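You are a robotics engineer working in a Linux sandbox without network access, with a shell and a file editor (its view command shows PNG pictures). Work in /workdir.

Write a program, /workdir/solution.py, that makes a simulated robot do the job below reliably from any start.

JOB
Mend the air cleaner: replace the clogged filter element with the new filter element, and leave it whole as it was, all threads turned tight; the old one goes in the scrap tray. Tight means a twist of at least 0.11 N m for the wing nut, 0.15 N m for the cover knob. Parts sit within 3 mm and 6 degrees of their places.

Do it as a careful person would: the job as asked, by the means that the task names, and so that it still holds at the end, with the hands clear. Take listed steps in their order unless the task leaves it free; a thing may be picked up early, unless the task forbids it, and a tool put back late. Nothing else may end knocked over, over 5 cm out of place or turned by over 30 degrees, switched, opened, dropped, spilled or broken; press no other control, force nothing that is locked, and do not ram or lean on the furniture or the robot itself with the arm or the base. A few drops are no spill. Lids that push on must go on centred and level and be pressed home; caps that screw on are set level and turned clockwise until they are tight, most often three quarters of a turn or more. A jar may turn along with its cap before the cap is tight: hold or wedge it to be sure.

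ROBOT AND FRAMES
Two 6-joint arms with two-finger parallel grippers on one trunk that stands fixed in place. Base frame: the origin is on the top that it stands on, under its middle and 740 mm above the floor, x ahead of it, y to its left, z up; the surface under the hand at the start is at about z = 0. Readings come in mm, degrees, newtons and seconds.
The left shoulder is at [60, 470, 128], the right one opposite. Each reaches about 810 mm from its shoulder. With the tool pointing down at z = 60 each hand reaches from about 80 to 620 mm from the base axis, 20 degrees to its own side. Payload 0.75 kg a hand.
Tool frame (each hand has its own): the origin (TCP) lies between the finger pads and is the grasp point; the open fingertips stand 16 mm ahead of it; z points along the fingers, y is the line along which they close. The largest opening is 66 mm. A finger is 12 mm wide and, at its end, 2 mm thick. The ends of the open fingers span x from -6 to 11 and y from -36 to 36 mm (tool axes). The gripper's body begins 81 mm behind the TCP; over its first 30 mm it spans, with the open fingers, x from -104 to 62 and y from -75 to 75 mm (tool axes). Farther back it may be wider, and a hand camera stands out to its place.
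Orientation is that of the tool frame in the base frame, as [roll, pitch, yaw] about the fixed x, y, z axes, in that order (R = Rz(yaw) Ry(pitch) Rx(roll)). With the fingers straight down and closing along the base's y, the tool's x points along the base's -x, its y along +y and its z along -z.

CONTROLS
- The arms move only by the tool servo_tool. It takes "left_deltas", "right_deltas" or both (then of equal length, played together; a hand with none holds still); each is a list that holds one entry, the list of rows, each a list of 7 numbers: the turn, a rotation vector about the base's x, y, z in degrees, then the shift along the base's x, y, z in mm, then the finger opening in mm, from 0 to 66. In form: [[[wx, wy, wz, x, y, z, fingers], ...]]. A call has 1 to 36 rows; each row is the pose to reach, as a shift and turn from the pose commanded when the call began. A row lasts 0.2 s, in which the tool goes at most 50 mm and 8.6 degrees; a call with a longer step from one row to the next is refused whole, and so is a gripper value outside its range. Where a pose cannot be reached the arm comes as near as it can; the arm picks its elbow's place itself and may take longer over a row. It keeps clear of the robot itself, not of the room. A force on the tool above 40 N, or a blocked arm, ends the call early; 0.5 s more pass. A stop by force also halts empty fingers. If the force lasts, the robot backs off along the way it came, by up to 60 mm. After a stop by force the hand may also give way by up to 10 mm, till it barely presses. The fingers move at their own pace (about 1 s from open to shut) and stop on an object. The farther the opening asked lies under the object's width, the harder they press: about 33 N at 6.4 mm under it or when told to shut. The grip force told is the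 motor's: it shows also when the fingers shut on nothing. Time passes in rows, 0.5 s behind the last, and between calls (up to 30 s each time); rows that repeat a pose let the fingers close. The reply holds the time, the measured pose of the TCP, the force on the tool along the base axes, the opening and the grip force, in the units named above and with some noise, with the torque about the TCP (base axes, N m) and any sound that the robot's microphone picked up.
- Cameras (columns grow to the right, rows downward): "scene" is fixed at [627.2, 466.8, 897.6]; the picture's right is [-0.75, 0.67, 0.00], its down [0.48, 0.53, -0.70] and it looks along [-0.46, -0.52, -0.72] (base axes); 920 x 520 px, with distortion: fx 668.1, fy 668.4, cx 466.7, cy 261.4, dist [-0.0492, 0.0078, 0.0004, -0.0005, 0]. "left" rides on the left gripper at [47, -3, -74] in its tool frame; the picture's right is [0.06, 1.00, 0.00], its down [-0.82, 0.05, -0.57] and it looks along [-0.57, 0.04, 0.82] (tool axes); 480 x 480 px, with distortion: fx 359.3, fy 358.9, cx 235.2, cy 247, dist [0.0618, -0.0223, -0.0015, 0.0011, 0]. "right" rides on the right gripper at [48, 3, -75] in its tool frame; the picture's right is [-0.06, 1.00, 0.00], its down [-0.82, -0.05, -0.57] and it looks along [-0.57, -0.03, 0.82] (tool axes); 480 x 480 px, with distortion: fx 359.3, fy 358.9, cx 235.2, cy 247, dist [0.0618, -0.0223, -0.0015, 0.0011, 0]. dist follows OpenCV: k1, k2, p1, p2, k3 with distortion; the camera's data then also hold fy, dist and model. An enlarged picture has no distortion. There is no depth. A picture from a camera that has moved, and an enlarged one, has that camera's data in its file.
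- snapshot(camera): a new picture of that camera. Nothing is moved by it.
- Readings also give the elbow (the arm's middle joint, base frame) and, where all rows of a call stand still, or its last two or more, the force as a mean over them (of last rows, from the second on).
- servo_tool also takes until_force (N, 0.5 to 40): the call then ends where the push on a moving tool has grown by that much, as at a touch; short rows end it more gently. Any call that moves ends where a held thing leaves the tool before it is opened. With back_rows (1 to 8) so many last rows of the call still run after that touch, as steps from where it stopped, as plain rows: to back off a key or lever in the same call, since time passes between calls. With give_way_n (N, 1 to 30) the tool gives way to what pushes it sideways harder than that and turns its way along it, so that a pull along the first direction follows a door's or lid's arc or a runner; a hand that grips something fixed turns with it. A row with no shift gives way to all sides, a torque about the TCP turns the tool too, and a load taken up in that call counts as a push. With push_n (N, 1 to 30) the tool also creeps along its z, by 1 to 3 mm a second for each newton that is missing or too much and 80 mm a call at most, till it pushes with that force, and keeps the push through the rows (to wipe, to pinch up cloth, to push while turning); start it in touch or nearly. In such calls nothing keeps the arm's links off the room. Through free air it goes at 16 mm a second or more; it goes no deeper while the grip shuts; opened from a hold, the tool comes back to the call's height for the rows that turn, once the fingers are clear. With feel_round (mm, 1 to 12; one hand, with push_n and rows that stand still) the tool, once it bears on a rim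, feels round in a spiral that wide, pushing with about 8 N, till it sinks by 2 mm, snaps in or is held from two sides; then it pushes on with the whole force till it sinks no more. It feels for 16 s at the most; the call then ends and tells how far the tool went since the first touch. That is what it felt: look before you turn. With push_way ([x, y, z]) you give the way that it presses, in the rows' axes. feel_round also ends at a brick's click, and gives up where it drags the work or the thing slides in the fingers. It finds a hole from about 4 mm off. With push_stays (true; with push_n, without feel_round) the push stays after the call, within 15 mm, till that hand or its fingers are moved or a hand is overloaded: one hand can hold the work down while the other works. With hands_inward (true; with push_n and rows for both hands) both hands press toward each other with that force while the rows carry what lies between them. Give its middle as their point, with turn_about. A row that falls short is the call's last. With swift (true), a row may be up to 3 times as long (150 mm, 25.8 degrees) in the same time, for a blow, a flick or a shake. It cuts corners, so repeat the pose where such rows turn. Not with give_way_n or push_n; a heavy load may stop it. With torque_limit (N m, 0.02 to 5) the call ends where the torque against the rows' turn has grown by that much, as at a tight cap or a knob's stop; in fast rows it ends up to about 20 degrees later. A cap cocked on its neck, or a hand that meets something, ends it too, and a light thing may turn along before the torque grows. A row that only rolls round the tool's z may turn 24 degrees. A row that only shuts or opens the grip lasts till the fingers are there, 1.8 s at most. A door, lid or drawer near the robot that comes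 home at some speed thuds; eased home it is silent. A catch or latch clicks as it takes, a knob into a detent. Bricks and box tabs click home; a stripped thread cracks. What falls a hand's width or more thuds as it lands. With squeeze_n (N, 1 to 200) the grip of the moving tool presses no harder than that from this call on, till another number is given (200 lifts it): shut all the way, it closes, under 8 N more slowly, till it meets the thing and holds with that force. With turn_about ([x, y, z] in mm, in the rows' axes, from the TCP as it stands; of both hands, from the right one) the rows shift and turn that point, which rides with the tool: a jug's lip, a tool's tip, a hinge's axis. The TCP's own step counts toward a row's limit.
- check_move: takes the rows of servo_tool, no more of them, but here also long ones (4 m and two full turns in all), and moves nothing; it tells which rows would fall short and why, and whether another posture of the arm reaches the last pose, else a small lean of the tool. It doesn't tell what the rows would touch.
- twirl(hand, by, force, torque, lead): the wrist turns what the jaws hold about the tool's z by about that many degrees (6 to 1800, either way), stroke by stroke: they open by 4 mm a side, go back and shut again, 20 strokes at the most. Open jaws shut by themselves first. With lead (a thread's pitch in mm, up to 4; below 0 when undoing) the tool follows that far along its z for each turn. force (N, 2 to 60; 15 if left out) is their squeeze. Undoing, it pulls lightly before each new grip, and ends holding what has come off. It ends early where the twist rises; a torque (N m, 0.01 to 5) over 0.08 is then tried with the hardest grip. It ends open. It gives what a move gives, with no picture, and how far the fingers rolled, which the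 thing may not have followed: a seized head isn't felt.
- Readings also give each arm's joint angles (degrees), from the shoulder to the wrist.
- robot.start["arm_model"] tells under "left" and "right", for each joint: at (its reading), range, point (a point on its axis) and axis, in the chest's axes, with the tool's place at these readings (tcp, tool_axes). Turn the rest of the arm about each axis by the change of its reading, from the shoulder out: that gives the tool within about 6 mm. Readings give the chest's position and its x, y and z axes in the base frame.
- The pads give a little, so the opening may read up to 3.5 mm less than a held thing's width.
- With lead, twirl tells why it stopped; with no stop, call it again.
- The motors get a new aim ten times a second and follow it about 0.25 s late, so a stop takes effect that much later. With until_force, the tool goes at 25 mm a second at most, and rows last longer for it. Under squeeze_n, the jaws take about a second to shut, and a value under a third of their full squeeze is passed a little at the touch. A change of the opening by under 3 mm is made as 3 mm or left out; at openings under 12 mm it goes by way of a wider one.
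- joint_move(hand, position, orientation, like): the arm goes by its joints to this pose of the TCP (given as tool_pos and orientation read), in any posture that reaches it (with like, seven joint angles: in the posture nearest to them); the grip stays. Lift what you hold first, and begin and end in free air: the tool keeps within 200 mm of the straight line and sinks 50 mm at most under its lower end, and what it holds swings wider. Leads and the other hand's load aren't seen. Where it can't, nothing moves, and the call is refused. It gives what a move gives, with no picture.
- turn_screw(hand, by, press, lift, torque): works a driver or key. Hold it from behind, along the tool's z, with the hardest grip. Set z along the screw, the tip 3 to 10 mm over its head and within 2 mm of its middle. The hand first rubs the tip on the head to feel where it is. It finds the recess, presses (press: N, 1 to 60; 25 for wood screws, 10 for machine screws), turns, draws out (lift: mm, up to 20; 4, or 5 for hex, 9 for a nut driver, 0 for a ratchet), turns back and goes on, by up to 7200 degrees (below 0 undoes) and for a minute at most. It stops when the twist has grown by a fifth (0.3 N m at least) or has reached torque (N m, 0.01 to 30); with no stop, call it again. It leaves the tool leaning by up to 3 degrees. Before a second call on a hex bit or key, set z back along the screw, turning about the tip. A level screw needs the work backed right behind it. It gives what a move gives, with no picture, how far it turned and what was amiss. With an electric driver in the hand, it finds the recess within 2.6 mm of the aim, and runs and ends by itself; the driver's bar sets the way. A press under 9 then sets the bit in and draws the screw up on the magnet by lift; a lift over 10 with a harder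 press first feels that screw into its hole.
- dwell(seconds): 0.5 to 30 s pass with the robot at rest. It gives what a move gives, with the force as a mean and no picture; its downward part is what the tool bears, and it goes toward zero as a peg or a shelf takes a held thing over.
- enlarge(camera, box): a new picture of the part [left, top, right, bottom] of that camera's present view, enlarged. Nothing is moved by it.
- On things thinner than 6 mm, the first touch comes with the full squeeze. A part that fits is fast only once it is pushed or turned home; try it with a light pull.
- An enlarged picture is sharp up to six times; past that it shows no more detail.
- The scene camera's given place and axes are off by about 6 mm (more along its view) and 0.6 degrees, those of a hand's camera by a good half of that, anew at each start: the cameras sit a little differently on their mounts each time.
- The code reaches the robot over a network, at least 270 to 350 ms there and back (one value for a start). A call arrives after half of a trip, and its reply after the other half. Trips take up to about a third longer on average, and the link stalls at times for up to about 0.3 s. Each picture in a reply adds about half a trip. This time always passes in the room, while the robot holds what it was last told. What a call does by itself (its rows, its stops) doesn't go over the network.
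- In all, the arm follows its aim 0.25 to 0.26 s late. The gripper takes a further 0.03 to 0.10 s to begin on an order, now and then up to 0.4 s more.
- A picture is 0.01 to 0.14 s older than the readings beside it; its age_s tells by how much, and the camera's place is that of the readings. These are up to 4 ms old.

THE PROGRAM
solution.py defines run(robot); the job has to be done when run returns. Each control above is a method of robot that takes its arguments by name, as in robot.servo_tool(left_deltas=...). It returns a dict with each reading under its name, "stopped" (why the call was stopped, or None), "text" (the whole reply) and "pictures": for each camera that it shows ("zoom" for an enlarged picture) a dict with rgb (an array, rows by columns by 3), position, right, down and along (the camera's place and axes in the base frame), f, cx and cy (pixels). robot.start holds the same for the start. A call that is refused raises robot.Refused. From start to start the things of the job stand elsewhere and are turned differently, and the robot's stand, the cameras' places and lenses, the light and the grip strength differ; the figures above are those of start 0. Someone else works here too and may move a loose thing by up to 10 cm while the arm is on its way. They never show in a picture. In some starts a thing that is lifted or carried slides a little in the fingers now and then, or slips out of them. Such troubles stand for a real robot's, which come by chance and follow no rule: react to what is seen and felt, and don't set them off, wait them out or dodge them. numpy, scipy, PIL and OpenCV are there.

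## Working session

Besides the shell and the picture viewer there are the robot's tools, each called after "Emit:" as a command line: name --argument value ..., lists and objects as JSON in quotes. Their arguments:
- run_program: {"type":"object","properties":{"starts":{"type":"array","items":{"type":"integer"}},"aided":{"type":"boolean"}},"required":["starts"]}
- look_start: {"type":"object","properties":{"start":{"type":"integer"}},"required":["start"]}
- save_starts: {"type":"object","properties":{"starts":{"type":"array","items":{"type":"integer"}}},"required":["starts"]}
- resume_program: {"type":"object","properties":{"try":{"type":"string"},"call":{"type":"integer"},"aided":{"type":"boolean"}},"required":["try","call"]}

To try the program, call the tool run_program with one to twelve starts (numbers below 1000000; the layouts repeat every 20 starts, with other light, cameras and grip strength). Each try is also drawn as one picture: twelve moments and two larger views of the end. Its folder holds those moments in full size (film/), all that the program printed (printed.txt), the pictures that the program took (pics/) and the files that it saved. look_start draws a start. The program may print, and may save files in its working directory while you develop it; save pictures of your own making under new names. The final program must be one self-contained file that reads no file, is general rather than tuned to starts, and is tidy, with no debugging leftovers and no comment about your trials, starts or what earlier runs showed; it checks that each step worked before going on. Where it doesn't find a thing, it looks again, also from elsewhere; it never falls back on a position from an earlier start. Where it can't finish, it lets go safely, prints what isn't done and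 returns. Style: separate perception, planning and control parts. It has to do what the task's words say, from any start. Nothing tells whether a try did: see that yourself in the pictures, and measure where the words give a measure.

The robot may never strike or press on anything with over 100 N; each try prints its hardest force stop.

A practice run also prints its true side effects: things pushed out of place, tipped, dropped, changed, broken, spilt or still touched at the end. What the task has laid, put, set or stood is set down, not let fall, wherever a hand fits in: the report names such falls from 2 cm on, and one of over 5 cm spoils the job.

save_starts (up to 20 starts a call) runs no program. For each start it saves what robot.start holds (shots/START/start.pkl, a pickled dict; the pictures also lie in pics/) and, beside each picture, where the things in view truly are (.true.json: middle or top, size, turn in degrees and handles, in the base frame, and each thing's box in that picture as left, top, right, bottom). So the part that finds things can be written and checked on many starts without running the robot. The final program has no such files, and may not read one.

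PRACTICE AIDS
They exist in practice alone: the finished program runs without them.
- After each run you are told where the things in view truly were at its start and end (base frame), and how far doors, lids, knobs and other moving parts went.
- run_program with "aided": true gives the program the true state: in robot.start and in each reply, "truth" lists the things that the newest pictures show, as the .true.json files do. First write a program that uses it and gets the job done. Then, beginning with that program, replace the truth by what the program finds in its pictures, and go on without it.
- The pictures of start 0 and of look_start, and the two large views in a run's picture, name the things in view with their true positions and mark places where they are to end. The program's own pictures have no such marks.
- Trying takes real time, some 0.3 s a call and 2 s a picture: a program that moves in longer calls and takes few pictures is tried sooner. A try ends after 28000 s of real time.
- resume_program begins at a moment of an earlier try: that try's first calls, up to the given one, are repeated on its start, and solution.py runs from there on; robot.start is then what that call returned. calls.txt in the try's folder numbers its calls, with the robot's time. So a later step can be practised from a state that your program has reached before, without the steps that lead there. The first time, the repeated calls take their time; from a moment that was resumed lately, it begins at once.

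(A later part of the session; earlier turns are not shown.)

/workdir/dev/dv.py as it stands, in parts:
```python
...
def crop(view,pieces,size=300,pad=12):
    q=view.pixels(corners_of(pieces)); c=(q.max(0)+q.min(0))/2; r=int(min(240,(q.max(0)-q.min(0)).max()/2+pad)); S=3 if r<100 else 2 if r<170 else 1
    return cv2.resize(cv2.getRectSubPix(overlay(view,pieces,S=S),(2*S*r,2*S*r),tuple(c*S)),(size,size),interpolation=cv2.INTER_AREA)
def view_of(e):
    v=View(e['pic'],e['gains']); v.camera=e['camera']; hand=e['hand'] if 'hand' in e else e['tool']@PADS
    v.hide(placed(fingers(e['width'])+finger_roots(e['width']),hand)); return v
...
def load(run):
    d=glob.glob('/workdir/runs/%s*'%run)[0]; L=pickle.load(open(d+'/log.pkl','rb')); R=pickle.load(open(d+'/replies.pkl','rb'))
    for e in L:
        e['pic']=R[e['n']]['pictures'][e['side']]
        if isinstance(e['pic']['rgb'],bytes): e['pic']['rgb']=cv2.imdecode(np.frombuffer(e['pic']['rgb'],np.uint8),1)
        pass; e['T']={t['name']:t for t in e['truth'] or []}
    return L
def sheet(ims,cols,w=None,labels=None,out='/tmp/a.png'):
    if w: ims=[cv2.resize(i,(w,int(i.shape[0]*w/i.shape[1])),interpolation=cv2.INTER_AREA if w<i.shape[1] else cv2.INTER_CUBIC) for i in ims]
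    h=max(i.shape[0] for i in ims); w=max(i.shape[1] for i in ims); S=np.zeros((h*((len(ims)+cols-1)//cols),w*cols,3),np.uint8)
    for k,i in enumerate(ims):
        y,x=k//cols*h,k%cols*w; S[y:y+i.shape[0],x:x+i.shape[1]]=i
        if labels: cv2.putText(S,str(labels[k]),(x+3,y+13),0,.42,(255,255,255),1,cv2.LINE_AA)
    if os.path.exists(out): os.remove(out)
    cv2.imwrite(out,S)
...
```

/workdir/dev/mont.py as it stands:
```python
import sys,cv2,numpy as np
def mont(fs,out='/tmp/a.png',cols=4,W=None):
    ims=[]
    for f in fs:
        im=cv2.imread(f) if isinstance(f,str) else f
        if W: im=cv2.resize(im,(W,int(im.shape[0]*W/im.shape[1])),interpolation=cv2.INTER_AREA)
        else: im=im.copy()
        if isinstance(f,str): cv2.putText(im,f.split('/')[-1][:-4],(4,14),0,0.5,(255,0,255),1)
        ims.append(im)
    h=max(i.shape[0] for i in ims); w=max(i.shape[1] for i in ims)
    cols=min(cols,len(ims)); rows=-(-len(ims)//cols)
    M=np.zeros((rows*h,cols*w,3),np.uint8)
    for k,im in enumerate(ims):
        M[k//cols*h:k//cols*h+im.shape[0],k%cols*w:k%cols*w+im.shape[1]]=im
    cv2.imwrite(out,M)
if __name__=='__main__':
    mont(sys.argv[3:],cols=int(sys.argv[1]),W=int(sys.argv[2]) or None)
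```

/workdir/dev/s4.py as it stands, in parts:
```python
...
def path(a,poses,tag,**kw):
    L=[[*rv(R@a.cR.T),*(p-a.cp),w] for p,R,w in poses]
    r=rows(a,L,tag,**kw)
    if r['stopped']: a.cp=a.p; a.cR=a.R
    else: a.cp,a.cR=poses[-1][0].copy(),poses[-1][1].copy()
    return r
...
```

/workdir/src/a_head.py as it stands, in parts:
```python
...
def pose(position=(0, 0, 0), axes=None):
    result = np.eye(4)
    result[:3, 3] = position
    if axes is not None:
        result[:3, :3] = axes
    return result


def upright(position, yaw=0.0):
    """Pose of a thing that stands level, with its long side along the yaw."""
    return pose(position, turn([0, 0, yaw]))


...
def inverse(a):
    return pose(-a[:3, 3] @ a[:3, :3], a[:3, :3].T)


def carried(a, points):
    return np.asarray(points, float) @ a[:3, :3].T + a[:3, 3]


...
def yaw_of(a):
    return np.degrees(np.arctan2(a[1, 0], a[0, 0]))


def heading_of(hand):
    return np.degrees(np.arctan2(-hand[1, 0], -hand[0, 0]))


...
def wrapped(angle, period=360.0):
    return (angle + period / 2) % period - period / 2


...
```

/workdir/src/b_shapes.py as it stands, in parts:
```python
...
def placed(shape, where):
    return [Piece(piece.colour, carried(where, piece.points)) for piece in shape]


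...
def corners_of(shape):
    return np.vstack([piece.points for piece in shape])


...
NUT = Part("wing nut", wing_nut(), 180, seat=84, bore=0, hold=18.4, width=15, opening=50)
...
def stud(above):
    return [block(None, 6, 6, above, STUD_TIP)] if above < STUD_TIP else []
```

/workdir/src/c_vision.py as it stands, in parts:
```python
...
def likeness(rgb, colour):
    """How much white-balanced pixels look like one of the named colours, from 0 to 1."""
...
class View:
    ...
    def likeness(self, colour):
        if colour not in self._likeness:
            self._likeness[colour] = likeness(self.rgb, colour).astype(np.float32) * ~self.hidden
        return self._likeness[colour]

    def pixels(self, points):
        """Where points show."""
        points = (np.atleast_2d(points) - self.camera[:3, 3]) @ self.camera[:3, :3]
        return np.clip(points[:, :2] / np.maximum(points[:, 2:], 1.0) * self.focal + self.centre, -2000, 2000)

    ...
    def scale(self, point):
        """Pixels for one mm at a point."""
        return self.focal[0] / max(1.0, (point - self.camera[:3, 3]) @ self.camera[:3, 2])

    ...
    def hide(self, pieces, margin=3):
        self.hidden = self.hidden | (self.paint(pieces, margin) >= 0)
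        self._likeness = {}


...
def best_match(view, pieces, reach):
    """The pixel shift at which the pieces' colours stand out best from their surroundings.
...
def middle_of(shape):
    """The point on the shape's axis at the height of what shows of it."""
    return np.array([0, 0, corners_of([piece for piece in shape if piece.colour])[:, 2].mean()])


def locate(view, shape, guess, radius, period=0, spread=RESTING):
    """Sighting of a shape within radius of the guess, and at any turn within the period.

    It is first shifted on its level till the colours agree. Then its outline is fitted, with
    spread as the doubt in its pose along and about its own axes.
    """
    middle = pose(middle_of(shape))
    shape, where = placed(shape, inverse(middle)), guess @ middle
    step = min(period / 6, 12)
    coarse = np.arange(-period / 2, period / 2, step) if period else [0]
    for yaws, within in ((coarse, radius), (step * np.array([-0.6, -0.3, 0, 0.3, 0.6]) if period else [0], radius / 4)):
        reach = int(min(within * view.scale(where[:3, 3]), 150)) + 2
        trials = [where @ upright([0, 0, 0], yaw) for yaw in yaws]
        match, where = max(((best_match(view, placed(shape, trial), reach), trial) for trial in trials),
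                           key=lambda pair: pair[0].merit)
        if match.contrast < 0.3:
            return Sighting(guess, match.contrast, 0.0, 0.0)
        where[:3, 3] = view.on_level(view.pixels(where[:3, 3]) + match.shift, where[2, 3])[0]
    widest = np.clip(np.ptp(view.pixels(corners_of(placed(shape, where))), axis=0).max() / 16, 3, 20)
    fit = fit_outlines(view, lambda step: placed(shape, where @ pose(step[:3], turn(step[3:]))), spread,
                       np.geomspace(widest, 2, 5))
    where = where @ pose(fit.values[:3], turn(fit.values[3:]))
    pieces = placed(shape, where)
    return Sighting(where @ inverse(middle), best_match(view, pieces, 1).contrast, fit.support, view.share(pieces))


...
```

```bash
cd /workdir; sed -n 330,600p src/g_job.py; cat src/z_run.py; cat dev/hook.py dev/m_job.py dev/build.sh dev/tr.sh dev/lg.sh dev/dv.py
```

```text
            arm.grip(66)
            arm.rise(40)
        raise Trouble("the foam sleeve does not stay in the middle")

    # ---- Off the stud and onto it ----

    def over_stud(self, part, heading):
        return downward(self.axis + [0, 0, self.height_of(part) + part.hold], heading)

    def grasp_on_stud(self, part):
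        arm, hand = self.arm, self.over_stud(part, self.heading)
        self.approach(arm, hand, 28, part.opening)
        hand[:2, 3] = (hand[:2, 3] + self.see_on_stud(part)[:2, 3]) / 2
        arm.glide(nudged(hand, [0, 0, 7]))
        if arm.glide(hand, longest=3.5) > 3:
            raise Trouble(f"the fingers ran into something at the {part.name}")
        arm.relax()
        where = self.see_on_stud(part)
        self.homes.setdefault(part, where)
        arm.grasp(part, upright([*where[:2, 3], self.height_of(part)], yaw_of(where)))

    def lift_off(self, arm):
        """Draw the held part up off the stud, if it is on it. Tells whether it is free."""
        if norm(arm.load[:2, 3] - self.axis[:2]) > 15 or arm.load[2, 3] > STUD_TIP + 6:
            return True
        top = nudged(arm.hand, [0, 0, STUD_TIP + 9 - arm.load[2, 3]])
        for count in range(7):
            aim = nudged(top, spiral(count))
            if count:
                arm.glide(nudged(aim, [0, 0, arm.hand[2, 3] - top[2, 3] - 4]), longest=2.5, force=3)
            if arm.glide(aim, longest=8, force=10) < 3:
                return True
        return False

    def slide_on(self, part, heading, home):
        """Lower the held part over the stud, feeling round in a spiral wherever it catches."""
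        arm, level, count = self.arm, STUD_TIP - part.bore, 0
        self.raised[part] = THREAD_LENGTH if part in TIGHT else 0.0
        rest = self.height_of(part)
        arm.nose = part.hold if part is NEW_ELEMENT else 0.0

        def hand(z):
            return arm.pose_for(upright(np.r_[home[:2, 3], z] + spiral(count), yaw_of(home)), heading)

        for _ in range(24):
            error, reached = gap(arm.hand, hand(level)), np.inf
            if norm(error[:2]) < 4 and norm(error[3:]) < 2.2:
                arm.glide(hand(level + 4), longest=4.5)
                arm.trim(hand(level + 4))
                arm.glide(hand(rest - 5), longest=3.5, force=4)
                reached = arm.load[2, 3]
                if reached > rest + NOT_HOME:
                    level, count = reached, (count + 1) % 9 if reached > level - 4 else 0
                    arm.glide(hand(level + 7.5), longest=9, force=10)
            elif part is NEW_ELEMENT and level < SLEEVE_TOP + 5:
                self.dodge += np.clip(8 * arm.load[:2, 2], -0.7, 0.7)  # it swings toward the end that has caught
                raise Trouble(f"the {part.name} catches on the foam sleeve")
            else:
                level = STUD_TIP - part.bore
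                self.lift_off(arm)
                self.approach(arm, hand(level), 13)
            if not self.see_held(arm):
                raise Trouble(f"the {part.name} lies askew in the fingers")
            if max(reached, arm.load[2, 3] - NOT_HOME) <= rest + NOT_HOME:
                return
        raise Trouble(f"the {part.name} does not go on")

    # ---- Threads ----

    def sweep(self):
        """The least and greatest heading of a screwing stroke. They keep the wrist off its stops and the post."""
        bearing = self.arm.bearing(self.axis)
        middle = bearing - np.clip(bearing, -65, 65)
        return middle - 90, middle + 90

    def sweep_heading(self):
        return self.arm.bearing(self.axis) + self.arm.twist(self.arm.hand)

    def grasp_to_turn(self, part, way):
        """Take a fresh hold of the knob or the nut, to turn it anticlockwise (way 1) or clockwise (-1)."""
        arm, start = self.arm, self.sweep()[way < 0]
        hand = self.over_stud(part, start)
        if norm((hand - arm.hand)[:3, 3]) > 15 or arm.opening != part.opening:
            self.approach(arm, hand, 14, part.opening)
        else:
            arm.travel(nudged(hand, [0, 0, 12]), pace=20)
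        where = upright(self.axis + [0, 0, self.height_of(part)], start)
        if part is NUT:
            wings = yaw_of(self.see_on_stud(NUT))
            heading = start + way * np.clip((way * (wings - start) + 35) % 180 - 35, -10, 120)
            hand, where = self.over_stud(part, heading), upright(where[:3, 3], wings)
            if abs(heading - start) > 8:
                arm.travel(nudged(hand, [0, 0, 16]), pace=20)
            arm.grip(23)
        if arm.glide(hand, longest=4) > 3.5:
            raise Trouble(f"the fingers ran into something at the {part.name}")
        if arm.hand[2, 3] < hand[2, 3] - 2.5:
            arm.glide(hand, longest=4)
        arm.grasp(part, where)

    def follows_pull(self):
        return self.arm.glide(nudged(self.arm.hand, [0, 0, 5]), longest=2, force=5) == 0

    def unscrew(self, part):
        """Turn a part until it comes free, and keep hold of it."""
        arm = self.arm
        for _ in range(24):
            self.grasp_to_turn(part, 1)
            angle = self.sweep()[1] - self.sweep_heading()
            if not arm.roll(self.axis, angle, PITCH * angle / 360, pace=15):
                raise Trouble(f"the hand was stopped while it turned the {part.name}")
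            self.raised[part] = min(self.raised[part] + PITCH * angle / 360, THREAD_LENGTH)
            if self.raised[part] > 4.4 and self.follows_pull():
                return
            arm.release(part.opening)
            if part not in self.homes and self.raised[part] > 2.5:
                self.homes[part] = self.see_on_stud(part)
        raise Trouble(f"the {part.name} does not come off")

    def screw_tight(self, part):
        arm, (end, _) = self.arm, self.sweep()
        while self.raised[part] > -3 * PITCH:
            fresh = arm.part is not None
            if not fresh:
                self.grasp_to_turn(part, -1)
            start = self.sweep_heading()
            pace = 5 if self.raised[part] < 1.7 else 7.5 if fresh else 15
            ran = arm.roll(self.axis, end - start, PITCH * (end - start) / 360, 3 if fresh else 0, pace, torque_limit=0.12)
            tight = not ran and self.wind_up(part, end - 10)
            if fresh and part is KNOB and self.follows_pull():
                raise Trouble("the cover knob has not caught its thread")
            self.raised[part] -= PITCH * max(start - self.sweep_heading(), 30) / 360
            arm.release(part.opening)
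            if tight:
                return
        raise Trouble(f"the {part.name} does not get tight")

    def wind_up(self, part, end):
        """Turn on in small steps. Tells whether the twist has come to well over what counts as tight."""
        peak = 0.0
        for _ in range(50):
            if self.sweep_heading() < end:
                break
            torque = self.arm.wind(4)
            peak = max(peak, torque)
            if peak > TIGHT[part] + 0.19 or (peak > TIGHT[part] + 0.1 and torque < 0.6 * peak):
                return True
        return False

    # ---- The steps ----

    def remove(self, part):
        if part in self.bench.places:
            return
        if part.bulky:
            self.checked(self.arm, partial(self.room_for, self.arm, part))
        if part in TIGHT:
            self.unscrew(part)
        else:
            self.grasp_on_stud(part)
        if not self.lift_off(self.arm):
            raise Trouble(f"the {part.name} sticks on the stud")
        self.park(self.arm)

    def install(self, part):
        arm = self.arm
        if self.raised[part] > NOT_HOME:
            self.remove(part)
        if part in self.bench.places:
            home = self.centre_sleeve() if part is NEW_ELEMENT else self.homes.get(part, self.cleaner)
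            self.pick(arm, part)
            self.slide_on(part, self.sweep()[1] if part in TIGHT else self.heading, home)
        if part in TIGHT:
            self.screw_tight(part)
        elif arm.part:
            arm.release(part.opening)
        arm.rise(25)
        if not self.seek_on_stud(part) or self.raised[part] > NOT_HOME:
            raise Trouble(f"the {part.name} has not gone home")

    def in_tray(self, part):
        """Look for the tray. Tells whether a part has been set down inside it."""
        arm = self.taker_of(part)
        if self.take_stock(arm, self.bench.places[TRAY], [TRAY]):
            raise Trouble("the scrap tray is nowhere to be seen")
        return np.all(np.abs((inverse(self.bench.places[TRAY]) @ self.bench.places[part])[:2, 3]) < 40)

    def scrap(self, part):
        for _ in range(3):
            if self.in_tray(part):
                return
            arm = self.taker_of(part)
            self.pick(arm, part)
            self.set_down(arm, nudged(self.bench.places[TRAY], [0, 0, TRAY_FLOOR]))
        raise Trouble(f"the {part.name} does not get into the tray")

    # ---- Mishaps ----

    def free_hand(self, arm):
        """Put down whatever a hand holds, or leave it on the stud if it is fast there."""
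        if arm.part and self.lift_off(arm):
            self.park(arm)
        elif arm.opening == 0:
            arm.release(min(66.0, arm.width + 16))

    @staticmethod
    def let_go(arm):
        """Lower what a hand still holds till it rests on something, and open the fingers."""
        if arm.part:
            arm.glide(nudged(arm.hand, [0, 0, -arm.hand[2, 3]]), longest=5)
            arm.release(66)

    def recover(self, part):
        """Free the hands and find out where the part and all else is now."""
        arm = self.busy or self.arm
        near = self.bench.places.get(part, arm.hand)
        for each in (arm, self.other(arm)):
            self.free_hand(each)
        if part in self.bench.places or not self.seek_on_stud(part):
            if part in self.take_stock(arm, near, list({part, *self.loose_things()})):
                raise Trouble(f"the {part.name} is nowhere to be seen")

    def attempt(self, step, part, tries=8):
        for count in range(tries):
            try:
                if count:
                    self.recover(part)
                return step(part)
            except Trouble:
                if count == tries - 1:
                    raise

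    def mend(self):
        self.survey()
        self.bench.places[RESERVED] = self.room_for(self.arm, OLD_ELEMENT)
        while self.to_do:
            self.attempt(*self.to_do[0][1:])
            self.to_do.pop(0)

    def leave(self):
        """Let go safely and take both hands away."""
        for arm in sorted(self.arms, key=lambda arm: arm is not self.busy):
            for action in (self.free_hand, self.let_go, self.withdraw):
                try:
                    action(arm)
                except (Trouble, self.robot.Refused) as trouble:
                    print(f"While clearing the {arm.side} hand: {trouble}.")


def run(robot):
    job = Job(robot)
    try:
        job.mend()
    except (Trouble, robot.Refused) as trouble:
        print(f"Stopped because {trouble}.")
        print("Not done: " + "; ".join(f"{verb} the {part.name}" for verb, _, part in job.to_do) + ".")
    job.leave()


# ---- dev hook ----
import pickle as _pk, sys as _sys
np.set_printoptions(precision=2, suppress=True, linewidth=200)
LOG=[]; _F=open('dev.txt','w'); RESUME=None; CUTAT=-1
def say(*a):
    print(' '.join(' '.join(str(x).split()) for x in a),file=_F,flush=True)
class Spy:
    def __init__(s,robot):
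        s.r=robot; s.start=robot.start; s.Refused=robot.Refused; s.n=0; s.t=0; s.old=[]
        if RESUME:
            import glob
            rec=_pk.load(open(glob.glob('/workdir/runs/%s*/replies.pkl'%RESUME[0])[0],'rb')); [p.update(rgb=cv2.imdecode(np.frombuffer(p['rgb'],np.uint8),1)) for r in rec for p in (r.get('pictures') or {}).values() if isinstance(p['rgb'],bytes)]; s.start=rec[0]; s.old=rec[1:RESUME[1]+1]
        s.rec=[s.start]; s.truth=s.start.get('truth',[]); s.known={t['name']:t for t in s.truth}; SPY[:]=[s]
    def __getattr__(s,name):
        def f(**kw):
            if s.n==CUTAT and not CUT: CUT.append(1); say('===== cut'); raise Cut()
            r=s.old[s.n] if s.n<len(s.old) else getattr(s.r,name)(**kw)
            s.n+=1; s.rec.append(r)
            if 'truth' in r and r.get('pictures'): s.truth=r['truth']; s.known.update({t['name']:t for t in s.truth})
            s.t=r.get('time',s.t); s.last=r
            return r
        return f
SPY=[]; CUT=[]
class Cut(BaseException): pass
def truth(robot,name):
    for t in robot.known.values():
        if name in t['name']: return t
def tr(robot,*names):
    for t in robot.truth:
        if any(n in t['name'] for n in names): say('   TRUE',t['name'],t.get('centre'),'yaw',t['yaw'],'tilt',t.get('tilt'),t.get('foot_top_z'))
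_play=Arm.play
def play(s,rows,**o):
    ok=_play(s,rows,**o); T=s.hand; f=_sys._getframe(1); st=[]
    while f and len(st)<4 and f.f_code.co_name not in('run','<module>'):
        if f.f_code.co_name not in('_step','_follow'): st.append(f.f_code.co_name)
        f=f.f_back
    snd=[l for l in s.robot.last['text'].split('\n') if l and not l.startswith(('left_','right_','chest','time','stops so','stopped')) and 'joints allow' not in l]
    say(s.robot.n,'t%.0f'%s.robot.t,s.side[0],'<'.join(st[:3]),np.round(T[:3,3],1),'h%.0f'%heading_of(T),'tl%.1f'%tilt_of(T),'lag',np.round(s._lag()[[1,2,4]],1),'F',np.round(s.force).astype(int),'Tz',s.torque[2],'w',s.width,(s.stopped or '')[:110],snd or '')
    return ok
Arm.play=play
_look=Arm.look
_anchor=Arm.anchor
def anchor(s):
    a=s.adrift; b=s.hand; _anchor(s)
    if a: say(s.robot.n,'t%.0f'%s.robot.t,s.side[0],'ANCHOR moved',np.round(gap(b,s.hand),1),'adrift',s.adrift,'lag',s._lag())
Arm.anchor=anchor
def callers(k=3,skip=('_step','_follow','<genexpr>','<listcomp>')):
    f=_sys._getframe(2); st=[]
    while f and len(st)<k and f.f_code.co_name not in('run','<module>'):
        if f.f_code.co_name not in skip: st.append(f.f_code.co_name)
        f=f.f_back
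    return '<'.join(st)
def look(s):
    v=_look(s); v.n=s.robot.n
    LOG.append(dict(n=s.robot.n,side=s.side,truth=s.robot.last.get('truth'),camera=v.camera,mount=s.mount,hand=s.hand,read=s.read,width=s.width,by=callers(),tag=s.part.name if s.part else '',gains=v.gains,frame=frame(),seen=[]))
    return v
JOB=[]
def frame():
    """true frame -> the program's frame"""
    if not JOB or JOB[0].cleaner is None: return np.eye(4)
    if len(JOB)<2:
        t=truth(SPY[0],'cleaner cover')
        if not t: return np.eye(4)
        y=yaw_of(JOB[0].cleaner); JOB.append(JOB[0].cleaner@inverse(upright([*t['centre'][:2],0],y+wrapped(t['yaw']-y,180)))); say('frame',gap(np.eye(4),JOB[1]))
    return JOB[1]
THINGS=(*PARTS,SLEEVE,TRAY)
_locate=locate
def locate(view,shape,guess,*a,**k):
    r=_locate(view,shape,guess,*a,**k); p=next((p for p in THINGS if p.shape is shape),None)
    name=p.name if p else 'stack'; t=truth(SPY[0],'cleaner cover' if name=='cover' else name) if SPY else None; d=''
    if t and t in SPY[0].truth and r.support:
        h=(p.height if p else 30)/2; c=carried(inverse(frame()),carried(r.pose,[0,0,h])); per=p.period if p else 180
        d='ERR %s yaw %.1f tilt %.1f/%s'%(np.round(c-t['centre'],1),wrapped(yaw_of(inverse(frame())@r.pose)-t['yaw'],per) if per else 0,tilt_of(r.pose),t.get('tilt'))
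    if r.support and (min(r[1:3])>.5 or 'find' not in callers(1)) or 'find' not in callers(1): say('   SEE',name,callers(2),'c%.2f s%.2f v%.2f'%r[1:4],np.round(r.pose[:3,3],1),'moved',np.round(gap(guess,r.pose),1),d)
    if LOG and getattr(view,'n',0)==LOG[-1]['n']: LOG[-1]['seen'].append((name,guess,r.pose,r[1:3],a,k))
    return r
_ji=Job.__init__
def _j(s,robot): JOB[:]=[s]; _ji(s,robot)
Job.__init__=_j
_ti=Trouble.__init__
def _t(s,*a): say('!!! TROUBLE',callers(4),*a); Exception.__init__(s,*a)
Trouble.__init__=_t
TAG=['']
Arm.look=look
def save(): _pk.dump(LOG,open('log.pkl','wb')); JOB and _pk.dump(dict(bare=JOB[0].bench.bare,things={k.name:[tuple(p) for p in placed(k.shape,v)] for k,v in JOB[0].bench.places.items()},errors=[a.errors for a in JOB[0].arms],cleaner=JOB[0].cleaner),open('bench.pkl','wb')); _pk.dump(squeeze(SPY[0].rec),open("replies.pkl","wb"))
_sur=Bench.surprises
def sur(s,view,p):
    r=_sur(s,view,p)
    if r.any(): say('!!! SURPRISE',callers(4),'view',view.n,'cells',r.sum(),'at',s.cells[r].mean(0),'near',p)
    return r
Bench.surprises=sur
_att=Job.attempt
def att(s,step,part):
    say('=== STEP',step.__name__,part.name,'call',s.robot.n,'t',s.robot.t); r=_att(s,step,part)
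    if step.__name__=='install':
        for t in s.robot.truth:
            if any(k in t['name'] for k in ('element','sleeve','washer','nut','cover')) and norm(carried(frame(),t['centre'])[:2]-s.axis[:2])<20:
                say('   END',t['name'],np.round(carried(frame(),t['centre'])-s.axis,1),'yaw',t['yaw'],'tilt',t.get('tilt'))
    return r
Job.attempt=att
def squeeze(rec):
    for r in rec:
        for p in (r.get('pictures') or {}).values():
            if isinstance(p.get('rgb'),np.ndarray): p['rgb']=cv2.imencode('.png',np.ascontiguousarray(p['rgb']))[1].tobytes()
    return rec
def run(robot):
    robot=Spy(robot)
    try:
        j=Job(robot)
        try: j.mend(); say('DONE',robot.t)
        except (Trouble,robot.Refused) as t: say('FAILED',t)
        j.leave()
    finally: save()
cd /workdir; cat src/[a-y]_*.py "$@" > solution.py
# tr.sh RUN : troubles per start
for d in /workdir/runs/$1_start*; do echo "== $(basename $d)"; awk '/^[0-9]+ t/{n=$1} /^!!! TR|^DONE|^FAILED|40 N|force/{print n, $0}' $d/dev.txt | sed -E 's/<(attempt|att|mend)//g; s/!!! TROUBLE //' | cut -c1-${2:-150} | head -n 14; done
# lg.sh RUN_START FROM TO : compact log
awk -v a=$2 -v b=$3 '/^[0-9]+ t/{n=$1} n>=a && n<=b' /workdir/runs/$1/dev.txt | sed -E 's/ t[0-9]+ [lr] / /; s/<(attempt|att)//g; s/lag \[[^]]*\] //; s/Tz [-0-9.]+ //; s/\[ /[/g; s/stopped in row [0-9]+ \([a-z ]+\): //' | cut -c1-${4:-150}
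"""dev helpers on top of src"""
import sys,glob,json,pickle,os
sys.path.insert(0,'/workdir/dev')
for f in sorted(glob.glob('/workdir/src/[a-y]_*.py')): exec(compile(open(f).read(),f,'exec'),globals())
np.set_printoptions(precision=2, suppress=True, linewidth=200)
from mont import mont
def pic(f):
    d=json.load(open(f[:-4]+'.json')); d['rgb']=cv2.imread(f)[:,:,::-1].copy(); return d
def overlay(view,pieces,S=2,reach=3,box=None):
    im=cv2.resize(np.clip(view.rgb,0,255).astype(np.uint8)[:,:,::-1].copy(),None,fx=S,fy=S,interpolation=cv2.INTER_CUBIC)
    e=visible_edges(view,pieces)
    if len(e.piece):
        o=edge_offsets(view,pieces,e,reach)
        for p,n,d in zip(e.pixel,e.normal,o):
            q=lambda x: tuple(np.round(((x+.5)*S-.5)*8).astype(int))
            if np.isfinite(d): cv2.line(im,q(p),q(p+n*d*4),(0,255,255),1,cv2.LINE_AA,3)
            cv2.circle(im,q(p),8,(255,0,255) if np.isfinite(d) else (255,255,0),-1,cv2.LINE_AA,3)
    if box is not None: im=im[box[1]*S:box[3]*S,box[0]*S:box[2]*S]
    return im
def crop(view,pieces,size=300,pad=12):
    q=view.pixels(corners_of(pieces)); c=(q.max(0)+q.min(0))/2; r=int(min(240,(q.max(0)-q.min(0)).max()/2+pad)); S=3 if r<100 else 2 if r<170 else 1
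    return cv2.resize(cv2.getRectSubPix(overlay(view,pieces,S=S),(2*S*r,2*S*r),tuple(c*S)),(size,size),interpolation=cv2.INTER_AREA)
def view_of(e):
    v=View(e['pic'],e['gains']); v.camera=e['camera']; hand=e['hand'] if 'hand' in e else e['tool']@PADS
    v.hide(placed(fingers(e['width'])+finger_roots(e['width']),hand)); return v
def bundle(items,make,p0,sp,spv,rounds=(6,3,2,2),verbose=True):
    """items: list of (view,ctx,hidden); make(p,ctx,v)->pieces. Shared p, per-view v."""
    p0=np.array(p0,float); p=p0.copy(); sp=np.array(sp,float); spv=np.array(spv,float); V=[np.zeros(len(spv)) for _ in items]; n=len(p)
    for reach in rounds:
        H=np.diag(sp**-2.); g=-(p-p0)/sp**2; st=[]
        for k,(view,ctx) in enumerate(items):
            f=fit_outlines(view,lambda v:make(p,ctx,v),spv,(8,6,4,reach) if reach==rounds[0] else (reach,),V[k]); V[k]=f.values; st.append(f)
            if f.count<20: continue
            P=make(p,ctx,V[k]); e=visible_edges(view,P); o=edge_offsets(view,P,e,reach); s=np.isfinite(o)
            first=np.cumsum([0]+[len(x.points) for x in P])[e.piece]
            def out(x):
                c=view.pixels(np.vstack([q.points for q in make(x[:n],ctx,x[n:])])); sh=e.share[:,None]
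                return np.sum((c[first+e.start]*(1-sh)+c[first+e.end]*sh-e.pixel)*e.normal,1)[s]
            x=np.r_[p,V[k]]; J=np.array([out(x+.02*d)/.02 for d in np.eye(len(x))]).T; w=1/(1+(o[s]/(reach/3))**2)**2
            A=J.T*w@J; b=J.T*w@o[s]; A[n:,n:]+=np.diag(spv**-2.); b[n:]-=V[k]/spv**2
            Ai=np.linalg.inv(A[n:,n:]); H+=A[:n,:n]-A[:n,n:]@Ai@A[n:,:n]; g+=b[:n]-A[:n,n:]@Ai@b[n:]
        p=p+np.linalg.solve(H,g)
        if verbose: print('p',p,'err %.3f sup %.2f'%(np.median([f.error for f in st]),np.median([f.support for f in st])))
    if verbose: print('sd',np.sqrt(np.diag(np.linalg.inv(H))))
    return p,V,st
def toolpose(r,side): return pose(r[side+'_tool_pos'],Rotation.from_euler('xyz',r[side+'_orientation'],degrees=True).as_matrix())
def load(run):
    d=glob.glob('/workdir/runs/%s*'%run)[0]; L=pickle.load(open(d+'/log.pkl','rb')); R=pickle.load(open(d+'/replies.pkl','rb'))
    for e in L:
        e['pic']=R[e['n']]['pictures'][e['side']]
        if isinstance(e['pic']['rgb'],bytes): e['pic']['rgb']=cv2.imdecode(np.frombuffer(e['pic']['rgb'],np.uint8),1)
        pass; e['T']={t['name']:t for t in e['truth'] or []}
    return L
def sheet(ims,cols,w=None,labels=None,out='/tmp/a.png'):
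    if w: ims=[cv2.resize(i,(w,int(i.shape[0]*w/i.shape[1])),interpolation=cv2.INTER_AREA if w<i.shape[1] else cv2.INTER_CUBIC) for i in ims]
    h=max(i.shape[0] for i in ims); w=max(i.shape[1] for i in ims); S=np.zeros((h*((len(ims)+cols-1)//cols),w*cols,3),np.uint8)
    for k,i in enumerate(ims):
        y,x=k//cols*h,k%cols*w; S[y:y+i.shape[0],x:x+i.shape[1]]=i
        if labels: cv2.putText(S,str(labels[k]),(x+3,y+13),0,.42,(255,255,255),1,cv2.LINE_AA)
    if os.path.exists(out): os.remove(out)
    cv2.imwrite(out,S)
def bgr(e): return np.ascontiguousarray(e['pic']['rgb'][:,:,::-1])
def ortho(e,P,z,rx,ry,S=6,plane=None):
    """picture rectified on the level z of pose P, with 10 mm grid ticks"""
    v=View(e['pic'],e['gains']); xs=np.arange(-rx,rx,1/S); ys=np.arange(ry,-ry,-1/S); X,Y=np.meshgrid(xs,ys)
    pts=np.c_[X.ravel(),Y.ravel(),np.full(X.size,z)] if plane is None else np.c_[X.ravel(),np.zeros(X.size),Y.ravel()+z]
    px=v.pixels(carried(inverse(e['camera'])@P,pts)).reshape(*X.shape,2).astype(np.float32)
    im=np.clip(cv2.remap(v.rgb,px,None,cv2.INTER_CUBIC),0,255).astype(np.uint8)[:,:,::-1].copy()
    for x in range(-int(rx)//5*5,int(rx)+1,5):
        for y in range(-int(ry)//5*5,int(ry)+1,5): cv2.circle(im,(int((x+rx)*S),int((ry-y)*S)),2 if x%10==0 and y%10==0 else 1,(255,0,255) if x and y else (0,255,255),-1)
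    return im
```

```bash
cd /workdir; sh dev/tr.sh 036; cat dev/t_nut.py | head -50
```

```text
== 036_start10
657 slide_on<install the new filter element catches on the foam sleeve
752 see_on_bench<pick<install the new filter element is not where it was
813 slide_on<install the new filter element catches on the foam sleeve
924 slide_on<install the new filter element catches on the foam sleeve
1435 slide_on<install the wide washer lies askew in the fingers
2086 DONE 2808.5
== 036_start11
1069 DONE 1530.3
== 036_start12
624 slide_on<install the new filter element catches on the foam sleeve
1299 DONE 1848.3
== 036_start17
934 see_on_bench<pick<install the cover is not where it was
1169 DONE 1669.4
== 036_start18
623 slide_on<install the new filter element catches on the foam sleeve
744 slide_on<install the new filter element catches on the foam sleeve
861 slide_on<install the new filter element catches on the foam sleeve
1101 slide_on<install the wing nut lies askew in the fingers
1637 DONE 2311.8
== 036_start19
574 slide_on<install the new filter element catches on the foam sleeve
698 slide_on<install the new filter element catches on the foam sleeve
971 971 t1361 l glide<slide_on<install [217.6 61.2 111.2] h87 tl1.0 lag [-0.3 0. -0. ] F [ 2 -2 1] Tz -0.03 w 14.5 stopped in row 1 (left hand): the f
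1573 DONE 2213.2
== 036_start4
1120 DONE 1647.7
== 036_start6
241 see_on_stud<grasp_to_turn<unscrew<remove the wing nut is not in its place
287 see_on_stud<grasp_to_turn<unscrew<remove the wing nut is not in its place
294 see_on_stud<grasp_to_turn<unscrew<remove the wing nut is not in its place
301 see_on_stud<grasp_to_turn<unscrew<remove the wing nut is not in its place
1376 DONE 1871.4
from dv import *
L=load('023'); items=[]
def nut(p):
    crest=[(p[3],p[4]),(p[5],p[6]),(p[7],p[8])]
    sides,top=(np.array([[x,y,z] for x,z in pr for y in(-p[9],p[9])]) for pr in (crest+[(19,12),(7,1)],crest))
    return [block(None,p[0],p[0],0,p[1])]+mirrored(Piece(None,sides),0)+[face('grey',p[0],p[0],p[1]),face('not grey',p[2],p[2],p[1])]+mirrored(Piece('grey',top),0)
for i in (33,34,39,40,82,83,32,84,31):
    e=L[i]; t=e['T']['wing nut']; v=view_of(e); P=upright([*t['centre'][:2],t['foot_top_z'][0]],t['yaw']); s=locate(v,NUT.shape,P,10,180)
    print(i,s[1:],gap(P,s.pose)); items.append((v,s.pose))
make=lambda p,P,x: placed(nut(p),nudged(P,x))
p,V,st=bundle(items,make,[15.5,7.7,8.5,5.5,8.3,12.5,17.3,17.5,16.5,1.4],[.3,.3,1,1,1,2,1,2,1,.3],[1,1,.4,.3,.3,3],rounds=(4,3,2,2))
sheet([crop(v,make(p,P,x)) for (v,P),x in zip(items,V)],5)
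```

```bash
cd /workdir/dev; cat > t_nut2.py <<'EOF'
from dv import *
import time
# all nut sightings of the given runs: refit from the logged guess and compare with the truth
items=[]
for d in sorted(glob.glob('/workdir/runs/03[56]_start*')):
    if not os.path.exists(d+'/replies.pkl'): continue
    L=pickle.load(open(d+'/log.pkl','rb')); R=pickle.load(open(d+'/replies.pkl','rb'))
    for e in L:
        s=[x for x in e['seen'] if x[0]=='wing nut']
        if not s: continue
        e['pic']=R[e['n']]['pictures'][e['side']]; e['run']=os.path.basename(d)
        e['T']={t['name']:t for t in e['truth'] or []}
        items.append(e)
pickle.dump(items,open('/tmp/nuts.pkl','wb')); print(len(items))
from collections import Counter
print(Counter(e['by'] for e in items))
EOF
python t_nut2.py
```

```text
599
Counter({'see_on_stud<grasp_to_turn<unscrew': 212, 'see_on_stud<grasp_to_turn<screw_tight': 145, 'view_from<view_of<search_views': 95, 'see_held<slide_on<install': 29, 'pick<install<attempt': 26, 'see_held<set_down<park': 17, 'set_down<park<remove': 17, 'see_on_stud<unscrew<remove': 16, 'view_from<lookouts<search_views': 15, 'view_from<seek_on_stud<install': 12, 'view_from<view_of<checked': 10, 'view_from<seek_on_stud<recover': 5})
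```

```bash
cd /workdir/dev; cat > t_nut3.py <<'EOF'
from dv import *
import time
I=pickle.load(open('/tmp/nuts.pkl','rb'))
rows=[]
for k,e in enumerate(I):
    if not e['by'].startswith(('see_on_stud','see_held')): continue
    t=e['T'].get('wing nut')
    if not t: continue
    name,guess,P,(c,s),a,kw=[x for x in e['seen'] if x[0]=='wing nut'][-1]
    err=wrapped(yaw_of(inverse(e['frame'])@P)-t['yaw'],180)
    rel=wrapped(t['yaw']+yaw_of(e['frame'])-heading_of(e['hand']),180)
    rows.append((k,e['run'],e['n'],e['by'][:30],c,s,err,rel,e['hand'][2,3]-P[2,3]))
A=np.array([r[4:] for r in rows])
print('c pct',np.percentile(A[:,0],[1,5,25,50]),'s pct',np.percentile(A[:,1],[1,5,25,50]))
for r in rows:
    if abs(r[6])>4 or r[4]<.58 or r[5]<.62: print(r[:4],np.round(r[4:],2))
EOF
python t_nut3.py
```

```text
c pct [0.58 0.67 0.73 0.77] s pct [0.55 0.69 0.76 0.82]
(457, '036_start18', 1102, 'see_held<slide_on<install') [  0.44   0.37 -22.91  31.41  17.14]
(556, '036_start6', 242, 'see_on_stud<grasp_to_turn<unsc') [  0.52   0.5   37.4  -22.14  31.86]
(561, '036_start6', 288, 'see_on_stud<grasp_to_turn<unsc') [  0.55   0.54  19.35 -11.55  31.76]
(563, '036_start6', 295, 'see_on_stud<grasp_to_turn<unsc') [  0.57   0.52  19.73 -11.36  31.72]
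(565, '036_start6', 302, 'see_on_stud<grasp_to_turn<unsc') [  0.55   0.5   24.02 -11.09  30.82]
```

```bash
cd /workdir/dev; cat > t_nut4.py <<'EOF'
from dv import *
I=pickle.load(open('/tmp/nuts.pkl','rb'))
def V(e):
    p=dict(e['pic']); p['rgb']=cv2.imdecode(np.frombuffer(p['rgb'],np.uint8),1); return view_of(dict(e,pic=p))
if __name__=='__main__':
    ims=[]
    for k in map(int,sys.argv[1:]):
        e=I[k]; v=V(e); name,guess,P,cs,a,kw=[x for x in e['seen'] if x[0]=='wing nut'][-1]
        ims.append(crop(v,placed(NUT.shape,P),330,25))
    for k in map(int,sys.argv[1:]):
        e=I[k]; v=V(e); name,guess,P,cs,a,kw=[x for x in e['seen'] if x[0]=='wing nut'][-1]
        q=v.pixels(corners_of(placed(NUT.shape,P))); c=(q.max(0)+q.min(0))/2; r=int((q.max(0)-q.min(0)).max()/2+25)
        ims.append(cv2.resize(cv2.getRectSubPix(cv2.cvtColor((v.likeness('grey')*255).astype(np.uint8),cv2.COLOR_GRAY2BGR),(2*r,2*r),tuple(c)),(330,330)))
    sheet(ims,len(sys.argv)-1)
EOF
python t_nut4.py 457 556 561 565
```

```text
(no output)
```

View /tmp/a.png

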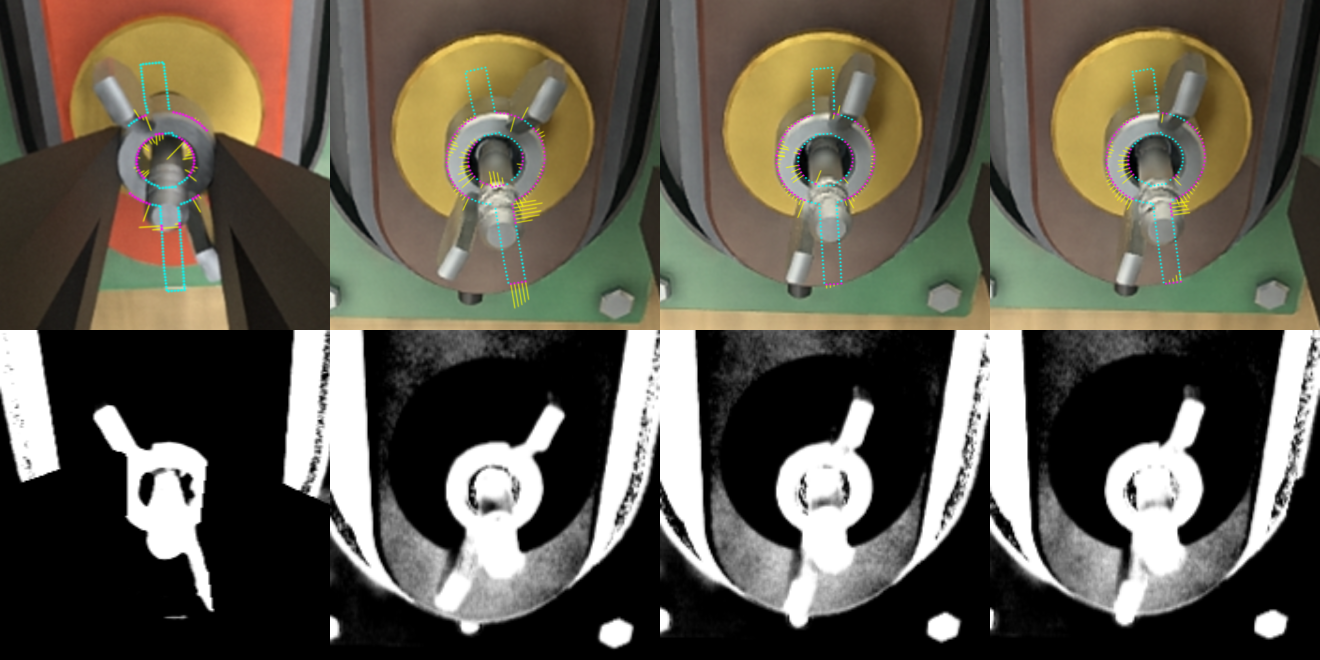

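```bash
cd /workdir/dev; cat > t_nut5.py <<'EOF'
from t_nut4 import *
for k in (556,561,457):
    e=I[k]; v=V(e); name,guess,P,cs,a,kw=[x for x in e['seen'] if x[0]=='wing nut'][-1]
    t=e['T']['wing nut']; ty=t['yaw']+yaw_of(e['frame'])
    v.hide(placed(stud(guess[2,3]+8),upright([*guess[:2,3],0])))
    print(k,a,'guess',guess[:3,3],'true',carried(e['frame'],t['centre']),t['foot_top_z'],'fit',P[:3,3])
    for dy in range(-48,49,6):
        T=upright(guess[:3,3],ty+dy); m=best_match(v,placed(NUT.shape,T),int(4*v.scale(guess[:3,3]))+2)
        print(dy,'%.3f %.2f'%m[:2],m.shift)
EOF
python t_nut5.py
```

```text
556 (4, 180, (1.5, 1.5, 1.5, 0.5, 0.5, 4)) guess [228.54  69.2   84.52] true [228.54  69.2   94.  ] [85.0, 103.0] fit [228.75  70.52  84.38]
-48 -0.139 0.24 [ 1. -3.]
-42 -0.157 0.22 [ 1. -4.]
-36 -0.145 0.23 [ 0. -3.]
-30 -0.110 0.27 [ 0. -3.]
-24 -0.077 0.31 [ 0. -3.]
-18 -0.054 0.34 [ 0. -3.]
-12 -0.003 0.40 [1. 2.]
-6 0.096 0.51 [ 0. -3.]
0 0.201 0.65 [0. 1.]
6 0.086 0.51 [1. 2.]
12 -0.036 0.35 [1. 6.]
18 0.017 0.42 [ 0. -3.]
24 0.088 0.52 [1. 2.]
30 0.109 0.56 [1. 1.]
36 0.109 0.56 [1. 1.]
42 0.090 0.53 [1. 1.]
48 0.080 0.51 [ 0. -3.]
561 (4, 180, (1.5, 1.5, 1.5, 0.5, 0.5, 4)) guess [228.54  69.2   86.18] true [228.54  69.2   95.  ] [86.0, 104.0] fit [228.96  70.57  86.7 ]
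-48 -0.148 0.23 [ 1. -3.]
-42 -0.145 0.23 [ 1. -3.]
-36 -0.083 0.30 [0. 2.]
-30 -0.003 0.40 [0. 1.]
-24 0.040 0.45 [1. 0.]
-18 0.037 0.44 [ 1. -1.]
-12 0.055 0.47 [1. 1.]
-6 0.112 0.54 [1. 0.]
0 0.208 0.68 [1. 2.]
6 0.089 0.53 [2. 2.]
12 0.047 0.47 [2. 0.]
18 0.129 0.58 [1. 1.]
24 0.129 0.58 [1. 1.]
30 0.115 0.56 [1. 1.]
36 0.099 0.54 [1. 1.]
42 0.102 0.53 [ 1. -2.]
48 0.091 0.51 [ 1. -2.]
457 (6, 72, (3, 1, 2, 0.3, 0.3, 6)) guess [193.39 118.72  93.75] true [192.55 119.78 100.  ] [91.0, 109.0] fit [193.56 117.62  93.63]
-48 0.007 0.41 [ 0. -1.]
-42 0.022 0.43 [ 0. -1.]
-36 0.027 0.44 [ 0. -1.]
-30 0.034 0.45 [ 0. -1.]
-24 0.034 0.45 [ 0. -1.]
-18 -0.029 0.35 [-1. -2.]
-12 -0.026 0.32 [17. 17.]
-6 0.109 0.57 [-1. -1.]
0 0.240 0.79 [ 1. -2.]
6 0.127 0.63 [-2. -1.]
12 0.035 0.52 [ 0. 17.]
18 0.002 0.19 [13. 17.]
24 0.005 0.18 [13. 17.]
30 0.008 0.42 [ 1. -2.]
36 0.055 0.56 [ 0. -2.]
42 0.063 0.60 [ 0. -2.]
48 0.078 0.64 [ 0. -2.]
```

```bash
cd /workdir; python - <<'EOF'
import re
p='src/c_vision.py'; s=open(p).read()
s=s.replace("""    middle = pose(middle_of(shape))
    shape, where = placed(shape, inverse(middle)), guess @ middle
    step = min(period / 6, 12)
""","""    step = min(period / 6, 4 if shape is NUT.shape else 12)  # the nut's wings are thin
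    middle = pose(middle_of(shape))
    shape, where = placed(shape, inverse(middle)), guess @ middle
""")
open(p,'w').write(s)
EOF
cd dev; cat > t_nut6.py <<'EOF'
from t_nut4 import *
import time
rows=[]; t0=time.time()
for k,e in enumerate(I):
    if not e['by'].startswith(('see_on_stud','see_held')): continue
    t=e['T'].get('wing nut')
    if not t: continue
    v=V(e); name,guess,P,cs,a,kw=[x for x in e['seen'] if x[0]=='wing nut'][-1]
    if 'park' not in e['by'] and 'set_down' not in e['by']: v.hide(placed(stud(guess[2,3]+8),upright([*carried(e['frame'],e['T'].get('wide washer',t)['centre'])[:2],0])))
    r=locate(v,NUT.shape,guess,*a)
    err=wrapped(yaw_of(inverse(e['frame'])@r.pose)-t['yaw'],180)
    rows.append((r.contrast,r.support,err))
    if abs(err)>4 or r.contrast<.58 or r.support<.62: print(k,e['run'],e['n'],e['by'],np.round(rows[-1],2),np.round(cs,2))
A=np.array(rows); print(len(A),time.time()-t0,np.percentile(A[:,:2],[0,1,5,50],axis=0).T,np.abs(A[:,2]).max())
EOF
python t_nut6.py
```

```text
321 036_start11 279 see_on_stud<grasp_to_turn<unscrew [ 0.68  0.62 -0.58] [0.68 0.62]
419 78.28880405426025 [[0.64 0.65 0.67 0.77]
 [0.62 0.65 0.69 0.82]] 1.147352680013256
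```

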